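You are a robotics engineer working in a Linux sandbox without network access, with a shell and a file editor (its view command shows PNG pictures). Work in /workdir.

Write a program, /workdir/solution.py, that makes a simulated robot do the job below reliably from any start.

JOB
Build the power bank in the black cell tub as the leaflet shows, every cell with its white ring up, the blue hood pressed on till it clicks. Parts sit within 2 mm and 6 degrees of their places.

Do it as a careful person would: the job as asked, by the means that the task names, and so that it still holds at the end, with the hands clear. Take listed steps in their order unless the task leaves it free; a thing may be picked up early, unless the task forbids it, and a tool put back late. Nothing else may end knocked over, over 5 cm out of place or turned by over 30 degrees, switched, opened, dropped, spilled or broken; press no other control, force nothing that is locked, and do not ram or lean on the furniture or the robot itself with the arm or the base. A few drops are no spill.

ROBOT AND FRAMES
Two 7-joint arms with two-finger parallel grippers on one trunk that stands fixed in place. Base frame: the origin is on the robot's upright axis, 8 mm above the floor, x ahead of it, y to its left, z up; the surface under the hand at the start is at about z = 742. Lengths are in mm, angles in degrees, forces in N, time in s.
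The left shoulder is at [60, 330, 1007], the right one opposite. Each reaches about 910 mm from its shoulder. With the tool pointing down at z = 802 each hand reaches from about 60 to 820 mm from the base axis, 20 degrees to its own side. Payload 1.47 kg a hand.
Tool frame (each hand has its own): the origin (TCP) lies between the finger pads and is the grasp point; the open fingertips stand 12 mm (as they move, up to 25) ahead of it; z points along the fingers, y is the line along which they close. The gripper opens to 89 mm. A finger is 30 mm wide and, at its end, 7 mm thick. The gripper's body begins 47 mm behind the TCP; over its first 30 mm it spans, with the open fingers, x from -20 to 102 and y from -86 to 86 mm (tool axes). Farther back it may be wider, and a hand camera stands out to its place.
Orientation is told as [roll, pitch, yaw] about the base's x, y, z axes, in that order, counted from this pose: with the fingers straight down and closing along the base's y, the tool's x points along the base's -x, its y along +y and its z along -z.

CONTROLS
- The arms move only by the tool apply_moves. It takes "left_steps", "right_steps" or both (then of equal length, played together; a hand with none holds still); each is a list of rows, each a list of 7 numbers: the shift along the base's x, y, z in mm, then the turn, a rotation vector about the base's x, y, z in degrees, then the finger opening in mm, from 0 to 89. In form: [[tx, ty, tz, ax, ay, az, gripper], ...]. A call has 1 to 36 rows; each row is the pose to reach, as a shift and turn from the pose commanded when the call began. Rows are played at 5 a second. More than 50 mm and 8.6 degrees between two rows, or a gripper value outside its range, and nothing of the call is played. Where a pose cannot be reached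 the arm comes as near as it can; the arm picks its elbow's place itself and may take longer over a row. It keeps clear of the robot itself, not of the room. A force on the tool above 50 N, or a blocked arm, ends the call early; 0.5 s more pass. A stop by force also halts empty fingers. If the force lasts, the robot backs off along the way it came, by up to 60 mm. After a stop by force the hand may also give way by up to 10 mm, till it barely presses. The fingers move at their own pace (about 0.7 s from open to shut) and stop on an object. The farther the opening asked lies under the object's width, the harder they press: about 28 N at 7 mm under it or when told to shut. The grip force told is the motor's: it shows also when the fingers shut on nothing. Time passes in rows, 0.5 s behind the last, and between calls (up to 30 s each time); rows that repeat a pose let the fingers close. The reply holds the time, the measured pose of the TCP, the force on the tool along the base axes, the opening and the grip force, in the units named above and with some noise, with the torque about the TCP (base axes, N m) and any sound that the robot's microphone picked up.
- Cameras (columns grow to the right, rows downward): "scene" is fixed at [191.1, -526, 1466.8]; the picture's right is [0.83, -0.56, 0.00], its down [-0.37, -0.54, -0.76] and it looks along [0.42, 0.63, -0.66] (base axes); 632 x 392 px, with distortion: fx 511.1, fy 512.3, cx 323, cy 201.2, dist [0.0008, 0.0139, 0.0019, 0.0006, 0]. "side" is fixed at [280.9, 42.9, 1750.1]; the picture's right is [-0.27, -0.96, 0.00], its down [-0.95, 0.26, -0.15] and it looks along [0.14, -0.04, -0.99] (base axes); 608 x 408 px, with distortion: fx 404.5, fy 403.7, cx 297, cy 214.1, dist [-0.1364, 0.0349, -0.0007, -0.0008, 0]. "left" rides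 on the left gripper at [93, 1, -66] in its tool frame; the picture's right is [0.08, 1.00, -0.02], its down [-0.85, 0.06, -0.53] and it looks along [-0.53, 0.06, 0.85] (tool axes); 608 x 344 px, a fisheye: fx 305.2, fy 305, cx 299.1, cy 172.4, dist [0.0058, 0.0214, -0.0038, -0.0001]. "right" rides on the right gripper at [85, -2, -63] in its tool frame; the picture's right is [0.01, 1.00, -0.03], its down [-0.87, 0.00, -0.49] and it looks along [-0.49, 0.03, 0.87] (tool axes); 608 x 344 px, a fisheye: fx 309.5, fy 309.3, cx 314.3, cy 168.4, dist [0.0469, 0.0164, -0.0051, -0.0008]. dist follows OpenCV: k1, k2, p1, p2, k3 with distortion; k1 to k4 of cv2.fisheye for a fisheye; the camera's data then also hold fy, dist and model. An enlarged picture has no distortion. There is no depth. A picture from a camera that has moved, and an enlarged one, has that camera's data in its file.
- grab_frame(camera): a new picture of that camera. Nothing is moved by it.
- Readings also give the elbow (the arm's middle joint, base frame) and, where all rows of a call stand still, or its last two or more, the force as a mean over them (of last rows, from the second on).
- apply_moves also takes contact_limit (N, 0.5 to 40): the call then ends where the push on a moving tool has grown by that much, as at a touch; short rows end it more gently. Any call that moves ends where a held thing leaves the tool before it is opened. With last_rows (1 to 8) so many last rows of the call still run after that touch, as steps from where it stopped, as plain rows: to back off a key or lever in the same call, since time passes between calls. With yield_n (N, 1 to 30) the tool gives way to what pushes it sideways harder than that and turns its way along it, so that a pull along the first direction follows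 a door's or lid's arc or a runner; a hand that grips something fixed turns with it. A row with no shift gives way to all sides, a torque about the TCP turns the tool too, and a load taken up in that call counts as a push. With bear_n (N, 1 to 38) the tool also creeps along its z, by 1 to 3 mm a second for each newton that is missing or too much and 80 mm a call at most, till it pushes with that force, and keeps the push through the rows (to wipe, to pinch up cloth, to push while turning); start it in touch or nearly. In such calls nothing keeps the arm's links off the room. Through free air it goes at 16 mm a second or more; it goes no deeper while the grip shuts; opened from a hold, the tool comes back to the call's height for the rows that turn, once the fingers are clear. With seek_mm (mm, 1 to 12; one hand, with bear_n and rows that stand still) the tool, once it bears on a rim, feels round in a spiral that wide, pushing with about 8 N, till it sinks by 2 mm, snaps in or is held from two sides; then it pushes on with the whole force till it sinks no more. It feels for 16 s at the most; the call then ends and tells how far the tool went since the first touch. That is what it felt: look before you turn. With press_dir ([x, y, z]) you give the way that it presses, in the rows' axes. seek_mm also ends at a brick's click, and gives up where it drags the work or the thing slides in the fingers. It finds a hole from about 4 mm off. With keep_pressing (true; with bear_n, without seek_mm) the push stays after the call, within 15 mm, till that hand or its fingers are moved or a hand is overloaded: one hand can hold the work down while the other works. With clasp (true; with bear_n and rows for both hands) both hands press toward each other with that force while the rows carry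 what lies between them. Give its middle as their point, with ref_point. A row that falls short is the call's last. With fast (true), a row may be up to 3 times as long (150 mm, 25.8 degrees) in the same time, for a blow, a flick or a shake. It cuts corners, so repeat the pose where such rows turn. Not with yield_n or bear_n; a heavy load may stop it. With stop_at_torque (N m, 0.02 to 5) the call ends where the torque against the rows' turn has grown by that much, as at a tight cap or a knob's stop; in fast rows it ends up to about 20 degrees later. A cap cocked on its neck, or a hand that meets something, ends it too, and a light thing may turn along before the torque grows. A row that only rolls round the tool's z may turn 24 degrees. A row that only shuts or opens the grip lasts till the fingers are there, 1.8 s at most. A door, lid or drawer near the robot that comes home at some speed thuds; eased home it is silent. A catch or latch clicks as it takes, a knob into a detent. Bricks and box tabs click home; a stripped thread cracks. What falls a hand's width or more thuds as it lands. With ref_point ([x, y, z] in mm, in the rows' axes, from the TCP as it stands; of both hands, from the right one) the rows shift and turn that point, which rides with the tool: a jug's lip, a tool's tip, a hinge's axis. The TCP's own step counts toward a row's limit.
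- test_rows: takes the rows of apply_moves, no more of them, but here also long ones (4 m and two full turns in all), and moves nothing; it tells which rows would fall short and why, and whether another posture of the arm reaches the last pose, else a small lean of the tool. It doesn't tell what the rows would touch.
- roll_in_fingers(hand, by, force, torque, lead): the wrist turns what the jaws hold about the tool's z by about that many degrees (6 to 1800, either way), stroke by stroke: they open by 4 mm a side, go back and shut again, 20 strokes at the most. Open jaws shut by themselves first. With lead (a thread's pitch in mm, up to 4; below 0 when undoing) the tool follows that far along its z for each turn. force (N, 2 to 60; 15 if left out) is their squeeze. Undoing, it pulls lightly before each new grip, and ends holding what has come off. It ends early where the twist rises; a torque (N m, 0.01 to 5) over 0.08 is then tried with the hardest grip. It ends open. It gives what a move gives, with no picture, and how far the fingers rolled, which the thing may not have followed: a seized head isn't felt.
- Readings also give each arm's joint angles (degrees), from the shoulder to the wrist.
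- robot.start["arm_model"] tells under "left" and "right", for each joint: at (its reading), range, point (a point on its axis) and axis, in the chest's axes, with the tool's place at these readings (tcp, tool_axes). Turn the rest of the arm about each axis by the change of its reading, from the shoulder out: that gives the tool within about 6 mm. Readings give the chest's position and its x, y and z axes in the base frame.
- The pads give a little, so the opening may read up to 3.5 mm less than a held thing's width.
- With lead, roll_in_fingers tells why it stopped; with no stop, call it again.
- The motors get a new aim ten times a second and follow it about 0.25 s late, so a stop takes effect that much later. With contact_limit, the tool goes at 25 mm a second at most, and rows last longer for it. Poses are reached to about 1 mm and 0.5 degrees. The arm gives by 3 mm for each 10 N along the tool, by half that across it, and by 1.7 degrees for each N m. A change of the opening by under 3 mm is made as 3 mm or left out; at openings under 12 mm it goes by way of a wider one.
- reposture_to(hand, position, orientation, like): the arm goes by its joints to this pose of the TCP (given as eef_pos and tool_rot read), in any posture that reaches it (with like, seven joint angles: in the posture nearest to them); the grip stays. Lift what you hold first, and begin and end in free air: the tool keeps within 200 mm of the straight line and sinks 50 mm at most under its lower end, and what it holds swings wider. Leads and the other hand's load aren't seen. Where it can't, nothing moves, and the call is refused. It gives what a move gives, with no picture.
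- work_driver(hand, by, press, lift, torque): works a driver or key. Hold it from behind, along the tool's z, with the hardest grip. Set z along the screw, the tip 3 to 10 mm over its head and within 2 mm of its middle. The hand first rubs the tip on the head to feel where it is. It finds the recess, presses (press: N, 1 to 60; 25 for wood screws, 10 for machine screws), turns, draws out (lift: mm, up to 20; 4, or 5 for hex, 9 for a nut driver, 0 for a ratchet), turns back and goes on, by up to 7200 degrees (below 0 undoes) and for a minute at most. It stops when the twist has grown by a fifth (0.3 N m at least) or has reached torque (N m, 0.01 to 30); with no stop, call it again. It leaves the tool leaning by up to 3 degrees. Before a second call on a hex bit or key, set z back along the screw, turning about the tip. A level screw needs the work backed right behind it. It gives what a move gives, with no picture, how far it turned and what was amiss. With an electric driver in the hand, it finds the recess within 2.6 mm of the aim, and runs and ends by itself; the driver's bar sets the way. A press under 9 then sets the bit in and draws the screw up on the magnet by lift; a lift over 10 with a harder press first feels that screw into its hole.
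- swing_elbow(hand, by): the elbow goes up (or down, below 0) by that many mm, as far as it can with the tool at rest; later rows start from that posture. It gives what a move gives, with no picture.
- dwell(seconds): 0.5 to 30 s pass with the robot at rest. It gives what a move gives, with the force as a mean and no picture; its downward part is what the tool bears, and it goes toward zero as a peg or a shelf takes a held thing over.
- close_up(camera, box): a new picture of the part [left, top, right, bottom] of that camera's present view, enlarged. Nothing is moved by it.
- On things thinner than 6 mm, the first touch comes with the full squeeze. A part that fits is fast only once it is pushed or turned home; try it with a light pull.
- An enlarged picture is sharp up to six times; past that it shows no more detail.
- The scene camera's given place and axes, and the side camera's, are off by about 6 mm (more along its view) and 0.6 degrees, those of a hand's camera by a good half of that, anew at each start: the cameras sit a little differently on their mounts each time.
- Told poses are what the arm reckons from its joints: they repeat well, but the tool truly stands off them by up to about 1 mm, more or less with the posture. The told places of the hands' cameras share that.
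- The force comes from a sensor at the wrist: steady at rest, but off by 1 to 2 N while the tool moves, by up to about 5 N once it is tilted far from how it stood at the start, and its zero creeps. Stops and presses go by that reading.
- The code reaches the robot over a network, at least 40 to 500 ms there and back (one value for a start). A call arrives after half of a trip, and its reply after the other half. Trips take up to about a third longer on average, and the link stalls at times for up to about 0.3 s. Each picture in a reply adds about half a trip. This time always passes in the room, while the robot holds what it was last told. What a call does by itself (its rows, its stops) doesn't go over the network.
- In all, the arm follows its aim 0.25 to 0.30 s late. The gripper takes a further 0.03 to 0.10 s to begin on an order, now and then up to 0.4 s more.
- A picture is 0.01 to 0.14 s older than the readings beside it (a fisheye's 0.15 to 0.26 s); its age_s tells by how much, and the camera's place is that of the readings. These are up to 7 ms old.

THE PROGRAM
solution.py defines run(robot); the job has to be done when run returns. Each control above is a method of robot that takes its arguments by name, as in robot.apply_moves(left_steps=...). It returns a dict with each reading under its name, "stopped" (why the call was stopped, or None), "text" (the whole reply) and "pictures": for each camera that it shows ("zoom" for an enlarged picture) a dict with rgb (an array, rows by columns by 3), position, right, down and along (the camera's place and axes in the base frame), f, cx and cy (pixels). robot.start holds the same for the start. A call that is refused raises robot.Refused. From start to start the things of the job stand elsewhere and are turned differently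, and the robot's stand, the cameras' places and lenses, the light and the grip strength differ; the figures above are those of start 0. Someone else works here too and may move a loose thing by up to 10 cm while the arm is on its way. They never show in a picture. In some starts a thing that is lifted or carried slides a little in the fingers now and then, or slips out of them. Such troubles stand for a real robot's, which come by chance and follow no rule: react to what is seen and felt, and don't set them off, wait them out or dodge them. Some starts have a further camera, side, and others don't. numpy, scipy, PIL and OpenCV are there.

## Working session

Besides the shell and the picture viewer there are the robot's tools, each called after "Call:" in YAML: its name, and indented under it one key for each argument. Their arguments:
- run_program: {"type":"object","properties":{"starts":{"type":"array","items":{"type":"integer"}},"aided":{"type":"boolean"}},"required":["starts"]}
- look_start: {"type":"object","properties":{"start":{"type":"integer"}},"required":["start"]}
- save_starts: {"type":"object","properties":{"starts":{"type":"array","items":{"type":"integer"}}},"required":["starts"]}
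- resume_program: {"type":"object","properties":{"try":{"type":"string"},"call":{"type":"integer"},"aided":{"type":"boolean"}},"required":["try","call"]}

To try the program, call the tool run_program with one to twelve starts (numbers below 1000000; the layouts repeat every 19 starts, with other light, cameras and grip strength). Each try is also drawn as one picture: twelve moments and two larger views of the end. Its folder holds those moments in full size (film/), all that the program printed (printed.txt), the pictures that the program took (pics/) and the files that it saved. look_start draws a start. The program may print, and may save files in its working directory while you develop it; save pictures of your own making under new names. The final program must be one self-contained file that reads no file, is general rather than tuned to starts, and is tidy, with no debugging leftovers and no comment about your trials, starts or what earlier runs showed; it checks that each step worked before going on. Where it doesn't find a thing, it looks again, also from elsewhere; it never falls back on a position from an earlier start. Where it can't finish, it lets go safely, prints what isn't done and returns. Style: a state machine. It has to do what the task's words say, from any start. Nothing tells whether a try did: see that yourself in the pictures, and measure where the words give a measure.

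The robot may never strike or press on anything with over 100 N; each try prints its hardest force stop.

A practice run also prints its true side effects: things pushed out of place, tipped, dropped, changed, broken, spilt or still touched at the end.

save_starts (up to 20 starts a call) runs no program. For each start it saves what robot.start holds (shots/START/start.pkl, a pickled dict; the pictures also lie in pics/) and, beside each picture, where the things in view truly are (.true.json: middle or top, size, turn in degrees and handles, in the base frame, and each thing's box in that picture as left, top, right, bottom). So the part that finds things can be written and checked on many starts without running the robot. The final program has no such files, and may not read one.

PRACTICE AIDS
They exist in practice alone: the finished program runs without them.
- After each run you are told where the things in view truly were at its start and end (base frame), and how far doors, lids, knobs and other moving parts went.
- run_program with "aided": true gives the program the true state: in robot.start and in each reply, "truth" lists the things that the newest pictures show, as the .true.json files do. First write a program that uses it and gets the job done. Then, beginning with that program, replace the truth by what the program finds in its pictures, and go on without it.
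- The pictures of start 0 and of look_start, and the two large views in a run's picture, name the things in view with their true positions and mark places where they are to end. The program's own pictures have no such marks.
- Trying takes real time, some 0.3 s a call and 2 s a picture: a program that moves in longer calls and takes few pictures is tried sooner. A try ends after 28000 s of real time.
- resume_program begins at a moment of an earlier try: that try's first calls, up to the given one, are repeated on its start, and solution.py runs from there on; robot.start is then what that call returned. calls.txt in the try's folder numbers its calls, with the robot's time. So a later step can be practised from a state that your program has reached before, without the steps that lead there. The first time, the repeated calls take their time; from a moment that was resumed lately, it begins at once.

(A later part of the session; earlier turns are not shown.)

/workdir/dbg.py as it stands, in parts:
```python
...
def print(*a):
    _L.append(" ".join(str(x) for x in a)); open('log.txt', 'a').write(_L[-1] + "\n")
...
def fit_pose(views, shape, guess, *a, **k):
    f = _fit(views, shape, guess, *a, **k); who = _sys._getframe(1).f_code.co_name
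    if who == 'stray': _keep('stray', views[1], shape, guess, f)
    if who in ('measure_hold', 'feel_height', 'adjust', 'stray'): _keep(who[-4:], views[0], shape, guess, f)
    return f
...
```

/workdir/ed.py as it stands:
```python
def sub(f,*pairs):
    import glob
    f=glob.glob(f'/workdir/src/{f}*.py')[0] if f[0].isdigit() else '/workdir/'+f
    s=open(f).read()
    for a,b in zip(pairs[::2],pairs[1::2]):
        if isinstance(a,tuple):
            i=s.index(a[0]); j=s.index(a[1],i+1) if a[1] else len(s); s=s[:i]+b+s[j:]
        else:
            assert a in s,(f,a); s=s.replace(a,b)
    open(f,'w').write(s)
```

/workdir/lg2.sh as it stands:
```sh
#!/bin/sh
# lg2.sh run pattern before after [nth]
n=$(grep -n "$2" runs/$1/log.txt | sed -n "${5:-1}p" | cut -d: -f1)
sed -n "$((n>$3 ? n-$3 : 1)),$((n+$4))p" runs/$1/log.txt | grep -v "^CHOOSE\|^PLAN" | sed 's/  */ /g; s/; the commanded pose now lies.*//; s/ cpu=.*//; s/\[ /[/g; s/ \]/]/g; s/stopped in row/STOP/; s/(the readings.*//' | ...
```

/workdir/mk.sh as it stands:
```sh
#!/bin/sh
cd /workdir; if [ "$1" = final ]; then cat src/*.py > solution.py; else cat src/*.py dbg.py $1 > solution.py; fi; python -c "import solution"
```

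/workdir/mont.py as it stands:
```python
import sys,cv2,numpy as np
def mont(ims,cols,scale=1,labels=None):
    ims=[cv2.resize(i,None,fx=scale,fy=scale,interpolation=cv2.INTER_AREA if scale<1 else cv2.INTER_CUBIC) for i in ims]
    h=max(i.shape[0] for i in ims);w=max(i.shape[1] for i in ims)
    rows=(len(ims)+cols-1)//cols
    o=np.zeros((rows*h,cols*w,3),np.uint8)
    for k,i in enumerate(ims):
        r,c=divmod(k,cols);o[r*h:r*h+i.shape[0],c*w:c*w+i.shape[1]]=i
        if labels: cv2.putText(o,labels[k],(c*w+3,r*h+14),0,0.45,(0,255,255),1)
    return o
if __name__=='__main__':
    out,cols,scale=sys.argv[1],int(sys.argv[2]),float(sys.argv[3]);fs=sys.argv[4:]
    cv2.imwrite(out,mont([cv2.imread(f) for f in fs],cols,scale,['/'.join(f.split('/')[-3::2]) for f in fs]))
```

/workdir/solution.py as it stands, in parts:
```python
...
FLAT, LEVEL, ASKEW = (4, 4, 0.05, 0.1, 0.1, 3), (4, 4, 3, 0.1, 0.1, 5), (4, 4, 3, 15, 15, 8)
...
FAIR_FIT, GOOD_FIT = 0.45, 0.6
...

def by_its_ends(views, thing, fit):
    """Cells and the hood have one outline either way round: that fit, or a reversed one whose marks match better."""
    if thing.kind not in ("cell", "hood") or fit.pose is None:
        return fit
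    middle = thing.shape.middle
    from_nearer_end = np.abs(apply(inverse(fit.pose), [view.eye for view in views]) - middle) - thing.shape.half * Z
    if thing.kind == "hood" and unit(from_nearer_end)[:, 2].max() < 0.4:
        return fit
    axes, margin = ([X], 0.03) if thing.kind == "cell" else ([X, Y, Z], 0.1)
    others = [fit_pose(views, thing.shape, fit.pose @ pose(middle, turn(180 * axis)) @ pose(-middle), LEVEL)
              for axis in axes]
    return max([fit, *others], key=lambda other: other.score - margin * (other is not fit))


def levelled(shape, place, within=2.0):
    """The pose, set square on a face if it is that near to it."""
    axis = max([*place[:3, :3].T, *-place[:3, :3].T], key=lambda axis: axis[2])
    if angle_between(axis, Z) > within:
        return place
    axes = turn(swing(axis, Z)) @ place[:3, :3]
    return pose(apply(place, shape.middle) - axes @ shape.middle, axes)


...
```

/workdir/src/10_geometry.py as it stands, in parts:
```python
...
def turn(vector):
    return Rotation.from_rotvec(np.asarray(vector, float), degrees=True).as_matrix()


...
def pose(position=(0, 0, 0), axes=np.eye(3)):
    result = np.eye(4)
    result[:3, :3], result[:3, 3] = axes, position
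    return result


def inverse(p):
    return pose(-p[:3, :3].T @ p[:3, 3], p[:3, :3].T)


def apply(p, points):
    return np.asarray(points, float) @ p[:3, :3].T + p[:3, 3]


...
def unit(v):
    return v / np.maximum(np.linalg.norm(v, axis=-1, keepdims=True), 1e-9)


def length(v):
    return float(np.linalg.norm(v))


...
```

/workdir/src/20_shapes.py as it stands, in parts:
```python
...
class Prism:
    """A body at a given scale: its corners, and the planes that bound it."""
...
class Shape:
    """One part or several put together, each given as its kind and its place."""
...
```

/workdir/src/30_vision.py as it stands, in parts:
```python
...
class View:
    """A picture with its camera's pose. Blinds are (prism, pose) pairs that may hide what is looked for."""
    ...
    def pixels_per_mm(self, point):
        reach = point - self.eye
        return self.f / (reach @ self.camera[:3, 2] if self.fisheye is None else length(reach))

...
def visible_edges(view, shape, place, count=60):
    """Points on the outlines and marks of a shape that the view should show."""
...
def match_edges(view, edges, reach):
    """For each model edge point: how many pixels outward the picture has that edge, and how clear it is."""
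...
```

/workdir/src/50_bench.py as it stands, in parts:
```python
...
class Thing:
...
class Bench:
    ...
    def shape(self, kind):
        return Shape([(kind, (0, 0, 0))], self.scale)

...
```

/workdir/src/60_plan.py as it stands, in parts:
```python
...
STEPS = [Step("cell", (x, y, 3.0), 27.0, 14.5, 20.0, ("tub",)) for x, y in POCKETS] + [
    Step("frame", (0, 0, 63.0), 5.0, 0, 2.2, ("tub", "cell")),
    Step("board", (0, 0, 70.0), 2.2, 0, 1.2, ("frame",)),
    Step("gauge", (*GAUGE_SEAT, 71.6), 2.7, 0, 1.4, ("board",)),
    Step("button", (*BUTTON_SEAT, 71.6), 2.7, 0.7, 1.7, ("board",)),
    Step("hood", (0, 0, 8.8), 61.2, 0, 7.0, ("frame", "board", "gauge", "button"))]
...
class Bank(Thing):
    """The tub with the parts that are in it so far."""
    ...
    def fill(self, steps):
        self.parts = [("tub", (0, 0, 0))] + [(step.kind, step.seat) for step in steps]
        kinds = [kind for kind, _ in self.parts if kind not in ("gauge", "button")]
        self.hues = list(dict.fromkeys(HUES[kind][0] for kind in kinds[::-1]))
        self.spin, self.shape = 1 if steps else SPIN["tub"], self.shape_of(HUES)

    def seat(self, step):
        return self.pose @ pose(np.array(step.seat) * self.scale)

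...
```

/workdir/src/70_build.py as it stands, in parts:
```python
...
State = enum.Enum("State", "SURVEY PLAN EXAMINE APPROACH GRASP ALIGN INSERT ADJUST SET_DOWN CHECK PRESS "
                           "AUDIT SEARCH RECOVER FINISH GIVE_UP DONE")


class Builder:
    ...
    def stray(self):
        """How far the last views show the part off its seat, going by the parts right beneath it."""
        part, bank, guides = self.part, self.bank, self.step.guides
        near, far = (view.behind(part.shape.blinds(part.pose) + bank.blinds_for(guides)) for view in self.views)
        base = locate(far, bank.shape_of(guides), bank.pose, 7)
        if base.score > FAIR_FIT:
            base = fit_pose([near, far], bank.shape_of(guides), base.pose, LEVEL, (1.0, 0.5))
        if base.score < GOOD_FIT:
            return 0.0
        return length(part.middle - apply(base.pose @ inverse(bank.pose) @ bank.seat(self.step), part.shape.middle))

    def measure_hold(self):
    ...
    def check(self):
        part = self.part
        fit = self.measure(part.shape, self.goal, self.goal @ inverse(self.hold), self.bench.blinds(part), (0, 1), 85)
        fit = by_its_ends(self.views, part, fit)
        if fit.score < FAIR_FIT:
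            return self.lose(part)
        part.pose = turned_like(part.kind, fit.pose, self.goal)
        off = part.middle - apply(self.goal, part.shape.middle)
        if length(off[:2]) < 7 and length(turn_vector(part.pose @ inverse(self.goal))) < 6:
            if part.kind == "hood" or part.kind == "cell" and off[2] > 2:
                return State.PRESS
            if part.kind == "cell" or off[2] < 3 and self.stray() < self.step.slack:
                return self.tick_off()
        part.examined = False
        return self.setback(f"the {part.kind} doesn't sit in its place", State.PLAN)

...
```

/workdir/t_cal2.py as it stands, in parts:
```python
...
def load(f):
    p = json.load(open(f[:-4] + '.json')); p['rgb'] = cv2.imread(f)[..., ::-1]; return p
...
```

View /workdir/m118.png

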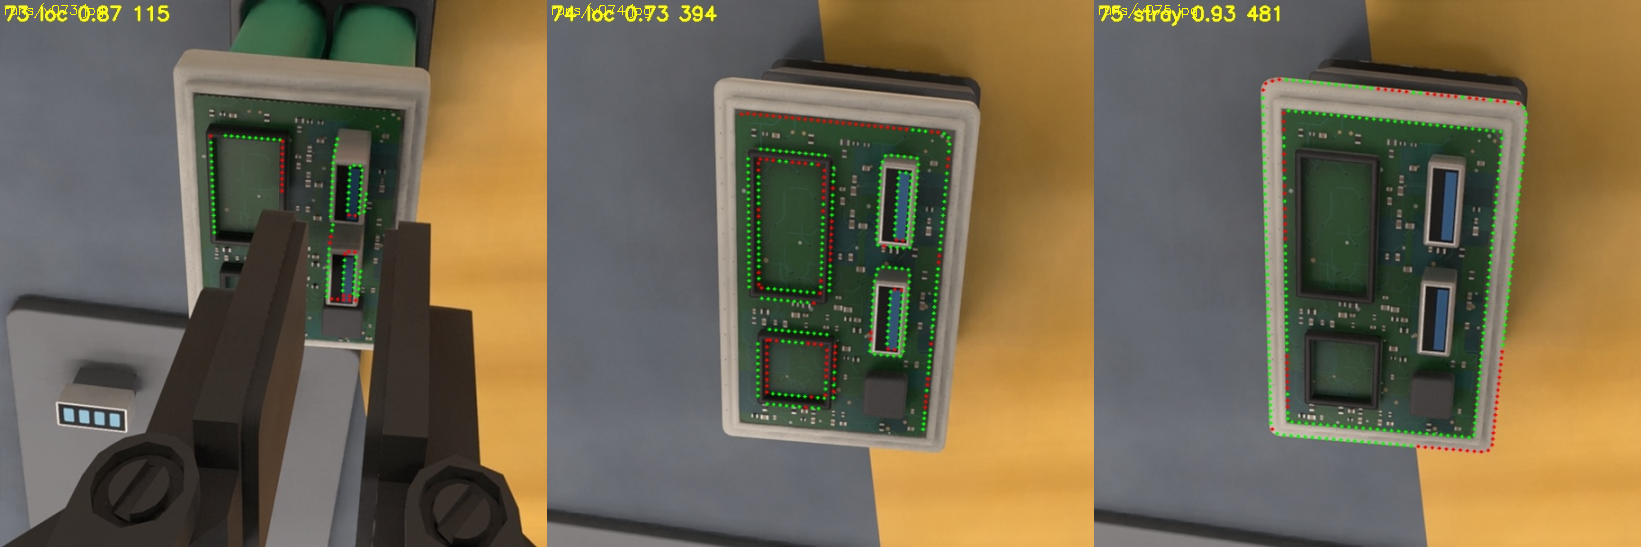

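```bash
cd /workdir && python - <<'EOF'
from ed import sub
sub('70', '''        """How far the last views show the part off its seat, going by the parts right beneath it."""
''', '''        """How far the last views show the part beside or above its seat, going by the parts right beneath it."""
''', '''        return length(part.middle - apply(base.pose @ inverse(bank.pose) @ bank.seat(self.step), part.shape.middle))
''', '''        x, y, z = part.middle - apply(base.pose @ inverse(bank.pose) @ bank.seat(self.step), part.shape.middle)
        return length([x, y, max(z, 0)])
''', '''            if part.kind == "cell" or off[2] < 3 and self.stray() < self.step.slack:
''', '''            allowed = max(self.step.slack, min(0.4 * self.setbacks, TOLERANCE))
            if part.kind == "cell" or off[2] < 3 and self.stray() < allowed:
''', '''                           "AUDIT SEARCH RECOVER FINISH GIVE_UP DONE")
''', '''                           "AUDIT SEARCH RECOVER FINISH GIVE_UP DONE")
TOLERANCE = 2.0  # how far the job lets a part sit from its place
''')
EOF
./mk.sh final; cat > t_stray.py <<'EOF'
import glob, pickle, sys, cv2, numpy as np, solution as S
def prism(d):
    p = S.Prism.__new__(S.Prism); p.__dict__.update(d); return p
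for f in sorted(glob.glob(f'runs/{sys.argv[1]}*/stray*.pkl')):
    vs, P, B, scale, done, step, r, T = pickle.load(open(f, 'rb'))
    b = S.Builder.__new__(S.Builder); b.step = S.STEPS[step]
    b.views = [S.View({**pic, 'rgb': cv2.imdecode(pic['rgb'], 1)}, cam, [(prism(d), w) for d, w in bl]) for pic, cam, bl in vs]
    b.bank = S.Bank(B, scale, B[2, 3]); b.bank.fill([S.STEPS[i] for i in done])
    b.part = S.Thing(b.step.kind, S.Shape([(b.step.kind, (0, 0, 0))], scale), P)
    print(f, b.step.kind, 'before %.2f now %.2f slack %.1f' % (r, b.stray(), b.step.slack))
EOF
python t_stray.py 044; W=130 ./lg2.sh 044_start98 'another way round' 6 12
```

```text
runs/044_start138/stray066.pkl frame before 0.63 now 0.63 slack 2.2
runs/044_start138/stray077.pkl board before 1.69 now 0.48 slack 1.2
runs/044_start138/stray088.pkl board before 0.35 now 0.35 slack 1.2
runs/044_start138/stray099.pkl gauge before 0.33 now 0.33 slack 1.4
runs/044_start138/stray110.pkl button before 0.29 now 0.29 slack 1.7
runs/044_start98/stray065.pkl frame before 0.00 now 0.00 slack 2.2
runs/044_start98/stray076.pkl board before 0.35 now 0.30 slack 1.2
runs/044_start98/stray087.pkl gauge before 0.44 now 0.44 slack 1.4
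runs/044_start98/stray098.pkl button before 0.11 now 0.11 slack 1.7
 right w65 final False [541. 64. 780.] lean [-29. -7.] yaw -77 strain 0.7 [557. 82. 802.] lean [-30. -52.] yaw 150 strain 0.1
APPROACH hood right t=762
 v105 loc 0.55 276 [0.02 -0.14 1.02] [0.01 0. 0.04]
 v106 loc 0.55 270 [0.11 -0.01 -0.25] [-0.04 0.01 -0.21]
 joint 0.54 [554.69 5.35 766.31] axis [-0.22 0.98 -0.] yaw 12.73
Setback: the hood lies another way round
 right w65 final False [547. 38. 786.] lean [-0. 0.] yaw -77 strain 0.0 [555. -288. 786.] lean [0. 0.] yaw -90 strain 0.1
APPROACH hood right t=785
 v107 loc 0.90 177 [0.15 -0.19 0.26] [-0.06 -0.02 -0.04]
 v108 loc 0.74 279 [-0.15 -0.78 -0.52] [0.13 0.03 -0.03]
 joint 0.80 [538.91 74.09 766.51] axis [0.22 -0.97 0.] yaw 12.99
GRASP hood right t=799
 mv [0.19 -0.17 -0.57] [-0.07 -0.12 0.11] F [-0.4 -0.3 0.4] w 75.9 
 mv [-0.11 0.43 -0.17] [-0.07 -0.12 0.11] F [-0.6 -0.5 0.6] w 75.9 4 
 mv [0.01 0.38 0.15] [-0.07 -0.11 0.1] F [-0.4 -0.2 0.7] w 65.1 
 mv [-0.11 -0.17 0.03] [-0.07 -0.12 0.11] F [-0.4 -0.1 0.3] w 65.1 
SET_DOWN hood right t=807
```

```bash
cd /workdir && awk '/v105/{f=1} f' runs/044_start98/log.txt | grep -v '^     mv\|hyp\|^PLAN\|CARRY' | sed 's/  */ /g; s/ cpu=.*//' | cut -c1-125 | sed -n 11,34p; P=runs/044_start98; python mont.py m118.png 4 0.55 $P/v103.jpg $P/v104.jpg $P/v105.jpg $P/v106.jpg $P/v107.jpg $P/v108.jpg $P/v112.jpg $P/v113.jpg
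```

```text
SET_DOWN hood right t=807
 v109 hold 0.83 279 [-0.18 0.13 0.01] [ 0.12 -0. -0.03]
 hold [ 0.1 -0.2 0.1] [-0. 0.1 0. ] tilt 90 true-est [ 0.4 0. -0.2] tilt 90
EXAMINE hood right t=822
 v110 exa 0.89 446
 v111 exa 0.89 446
 EXAMINED [ 555.62 -284.99 767.2 ] axis [-0.01 1. 0. ] true-est [ 0.4 -0. -1.2] tilt 90
 right w65 final False [ 555. -261. 782.] lean [-30. -0.] yaw -90 strain 0.0 [557. 82. 802.] lean [-30. -52.] yaw 150 strain 
APPROACH hood right t=833
 v112 loc 0.57 281 [ 0.19 0.6 -0.7 ] [ 0. -0. -0.24]
 v113 loc 0.58 272 [ 0.04 -0.21 -0.01] [-0.04 -0.02 0.08]
 joint 0.58 [ 556.09 -319.51 766.6 ] axis [-0. 1. -0.] yaw -179.78
Setback: the hood lies another way round
 right w65 final False [ 556. -315. 775.] lean [60. 0.] yaw -90 strain 0.4 [383. -11. 809.] lean [-15. -26.] yaw -30 strain 0
APPROACH hood right t=856
 v114 loc 0.76 259 [-0.33 -0.89 0.33] [0.1 0.01 0. ]
 v115 loc 0.98 170 [0.21 0.02 0.13] [0. 0.02 0.11]
 joint 0.81 [ 555.6 -249.8 766.35] axis [ 0.01 -1. -0. ] yaw 0.34
GRASP hood right t=873
SET_DOWN hood right t=881
 v116 hold 0.85 163 [-0.4 -0.21 -0.43] [ 0.1 -0.08 -0.12]
 hold [ 0.4 -0.5 0.2] [-0.1 -0. 0.2] tilt 0 true-est [0.4 0.6 0.2] tilt 0
EXAMINE hood right t=899
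 v117 exa 0.84 528
```

View /workdir/m118.png

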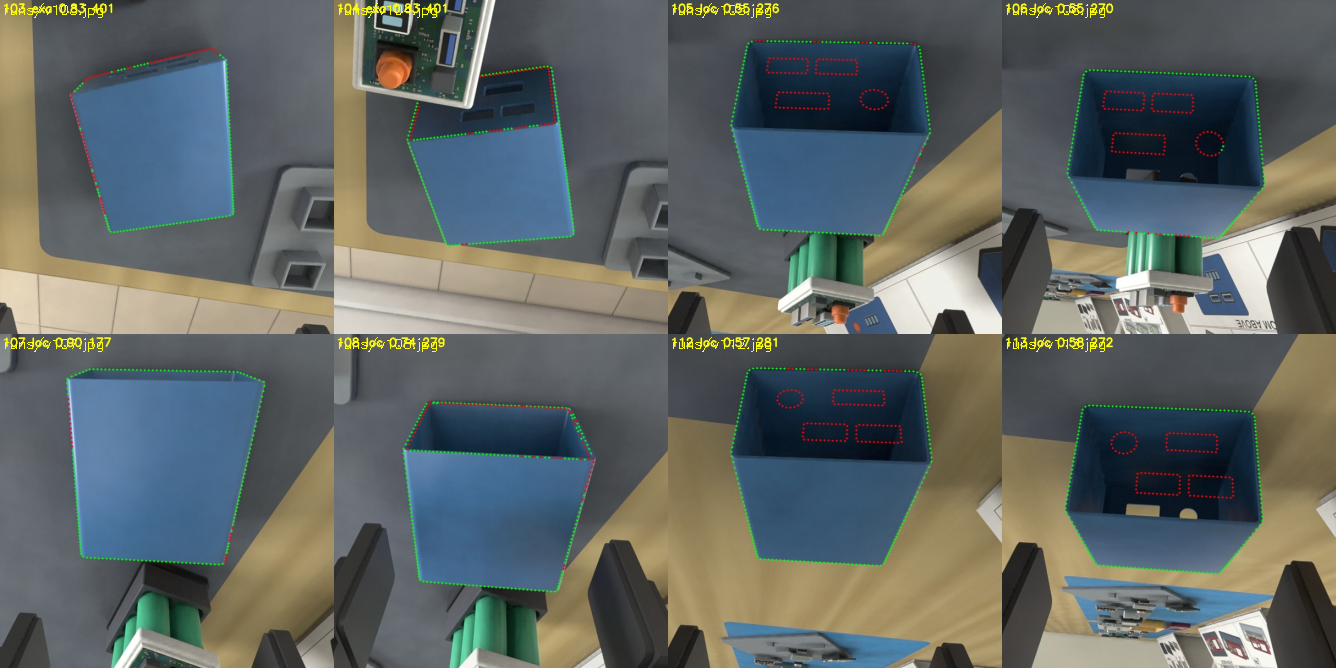

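```bash
cd /workdir && cat > t_holes.py <<'EOF'
import glob, pickle, sys, re, cv2, numpy as np, solution as S
def prism(d):
    p = S.Prism.__new__(S.Prism); p.__dict__.update(d); return p
def load(f):
    tag, pic, cam, tool, bl, sh, guess, P = pickle.load(open(f, 'rb'))
    shape = S.Shape.__new__(S.Shape); shape.__dict__.update(sh); shape.prisms = [prism(d) for d in sh['prisms']]
    return S.View({**pic, 'rgb': cv2.imdecode(pic['rgb'], 1)}, cam, [(prism(d), w) for d, w in bl]), shape, P
def pairs(pats):
    for pat in pats:
        for lg in sorted(glob.glob(f'runs/{pat}_*/log.txt')):
            st, ns = '', []
            for l in open(lg):
                m = re.match(r'([A-Z_]+ \w*) (left|right)', l)
                if m: st, ns = m[1], []
                m = re.match(r'\s+v(\d+) (loc|exa) ([\d.]+)', l)
                if m and st in ('EXAMINE hood', 'APPROACH hood', 'CHECK hood') and float(m[3]) > .45:
                    ns.append(int(m[1]))
                    if len(ns) == 2:
                        (a, _, _), (b, shape, P) = (load(lg[:-7] + 'v%03d.pkl' % n) for n in ns)
                        yield lg.split('/')[1], ns, st[:3], [a, b], shape, P
def share(views, shape, place):
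    found = []
    for view in views:
        edges = S.visible_edges(view, shape, place)
        if len(edges.points) < 8: continue
        per = max(view.pixels_per_mm(place[:3, 3]), 4)
        gaps, clear = S.match_edges(view, edges, .6 * per)
        found += list(((clear > .2) & (np.abs(gaps) < .5 * per))[edges.hues == 'hole'])
    return (np.mean(found) if found else -1), len(found)
if __name__ == '__main__':
    out = []
    for r, ns, st, views, shape, P in pairs(sys.argv[1:]):
        fit = S.fit_pose(views, shape, P, S.LEVEL); m = shape.middle
        face = S.unit(np.abs(S.apply(S.inverse(fit.pose), [v.eye for v in views]) - m) - shape.half * S.Z)[:, 2].max()
        fits = [fit] + [S.fit_pose(views, shape, fit.pose @ S.pose(m, S.turn(180 * a)) @ S.pose(-m), S.LEVEL) for a in (S.X, S.Y, S.Z)]
        sh = [share(views, shape, f.pose) for f in fits]
        out.append((r, ns, st, face, sh, [f.score for f in fits]))
    pickle.dump(out, open('holes.pkl', 'wb'))
    ok = [o for o in out if o[3] > .4]
    best = np.array([sorted(s for s, n in o[4])[-2:] for o in ok])
    print(len(out), len(ok)); print('best', np.histogram(best[:, 1], np.arange(0, 1.05, .05))[0]); print('2nd ', np.histogram(best[:, 0], np.arange(0, 1.05, .05))[0])
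    for o, b in zip(ok, best):
        if .1 < b[1] < .5: print(o[0], o[1], o[2], 'face %.2f' % o[3], [(round(float(s), 2), n) for s, n in o[4]])
EOF
python t_holes.py 036 037 038 042 044
```

```text
251 242
best [46  1  0  1  0  1  0  1  1  4  7  2  6 10 15 19 29 49 40 10]
2nd  [162  61  16   2   1   0   0   0   0   0   0   0   0   0   0   0   0   0
   0   0]
036_start88 [94, 95] APP face 0.42 [(0.12, 85), (-1.0, 0), (-1.0, 0), (0.17, 86)]
036_start88 [99, 100] APP face 0.82 [(0.48, 216), (-1.0, 0), (-1.0, 0), (0.03, 212)]
038_start101 [90, 91] APP face 0.43 [(0.12, 84), (-1.0, 0), (-1.0, 0), (0.47, 86)]
038_start97 [86, 87] EXA face 0.55 [(0.49, 85), (-1.0, 0), (-1.0, 0), (0.11, 83)]
038_start99 [127, 128] APP face 0.42 [(0.27, 88), (-1.0, 0), (-1.0, 0), (0.16, 86)]
038_start99 [132, 133] APP face 0.42 [(0.49, 88), (-1.0, 0), (-1.0, 0), (0.1, 86)]
042_start120 [93, 94] APP face 0.41 [(0.21, 84), (-1.0, 0), (-1.0, 0), (0.4, 86)]
044_start98 [103, 104] EXA face 0.57 [(-1.0, 0), (0.44, 72), (0.18, 57), (-1.0, 0)]
```

```bash
cd /workdir && python - <<'EOF'
from ed import sub
sub('50', ('def by_its_ends(', 'def levelled('), '''def holes_found(views, shape, place):
    """The share of the outlines of the hood's holes that is found; a middling one if no view faces that end."""
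    found = []
    for view in views:
        if unit(view.eye - apply(place, Z * shape.height)) @ place[:3, 2] > 0.48:
            edges, per_mm = visible_edges(view, shape, place), max(view.pixels_per_mm(place[:3, 3]), 4)
            gaps, clear = match_edges(view, edges, 0.6 * per_mm)
            found += list(((clear > 0.2) & (np.abs(gaps) < 0.5 * per_mm))[edges.hues == "hole"])
    return np.mean(found) if len(found) > 40 else 0.25


def by_its_ends(views, thing, fit):
    """Cells and the hood have one outline either way round: that fit, or a reversed one whose marks match better."""
    if thing.kind not in ("cell", "hood") or fit.pose is None:
        return fit
    shape = thing.shape
    others = [fit_pose(views, shape, fit.pose @ pose(shape.middle, turn(180 * axis)) @ pose(-shape.middle), LEVEL)
              for axis in ([X] if thing.kind == "cell" else [X, Y, Z])]
    if thing.kind == "cell":
        return others[0] if others[0].score > fit.score + 0.03 else fit
    fits = [fit] + [other for other in others if other.score > FAIR_FIT]
    return max(fits, key=lambda other: holes_found(views, shape, other.pose) + 0.08 * (other is fit))


''')
EOF
./mk.sh final; awk 'length>120' solution.py; cat > t_holes2.py <<'EOF'
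import sys, collections, numpy as np, solution as S
from t_holes import pairs
c = collections.Counter(); lo, hi = [], []
for r, ns, st, views, shape, P in pairs(sys.argv[1:]):
    m = shape.middle; t = S.Thing('hood', shape, P)
    face = S.unit(np.abs(S.apply(S.inverse(P), [v.eye for v in views]) - m) - shape.half * S.Z)[:, 2].max()
    starts = [S.fit_pose(views, shape, P @ S.pose(m, S.turn(180 * a)) @ S.pose(-m), S.LEVEL) for a in (0 * S.X, S.X, S.Y, S.Z)]
    res = [S.by_its_ends(views, t, f) for f in starts]
    same_axis = all(f.pose[:3, 2] @ res[0].pose[:3, 2] > .9 for f in res)
    same_yaw = all(f.pose[:3, 0] @ res[0].pose[:3, 0] > .9 for f in res)
    h = S.holes_found(views, shape, res[0].pose)
    key = (st, 'facing' if face > .48 else 'grazing', 'holes' if h != .25 else 'no holes', 'axis', same_axis, 'yaw', same_yaw); c[key] += 1
    if h != .25: hi.append(h)
    elif face > .48: lo += [x for x in (S.holes_found(views, shape, f.pose) for f in starts) if x != .25]
    if face > .48 and not same_axis or st == 'CHE' and res[0] is not starts[0]: print(r, ns, key, face)
for k, v in sorted(c.items()): print(v, *k)
print('least with holes %.2f, most at the mouth %.2f' % (min(hi), max(lo)))
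EOF
python t_holes2.py 036 037 038 042 044
```

```text
84 APP facing holes axis True yaw True
3 APP facing no holes axis True yaw False
22 APP grazing no holes axis False yaw False
39 CHE facing holes axis True yaw True
65 EXA facing holes axis True yaw True
38 EXA facing no holes axis True yaw False
least with holes 0.44, most at the mouth 0.02
```

```bash
cd /workdir && cp -r src old/src_045 && ./mk.sh final && md5sum solution.py && grep -c "pickle\|truth\|imwrite" solution.py
```

```text
cda6f4141aad87babdf5210042f22a52  solution.py
0
```

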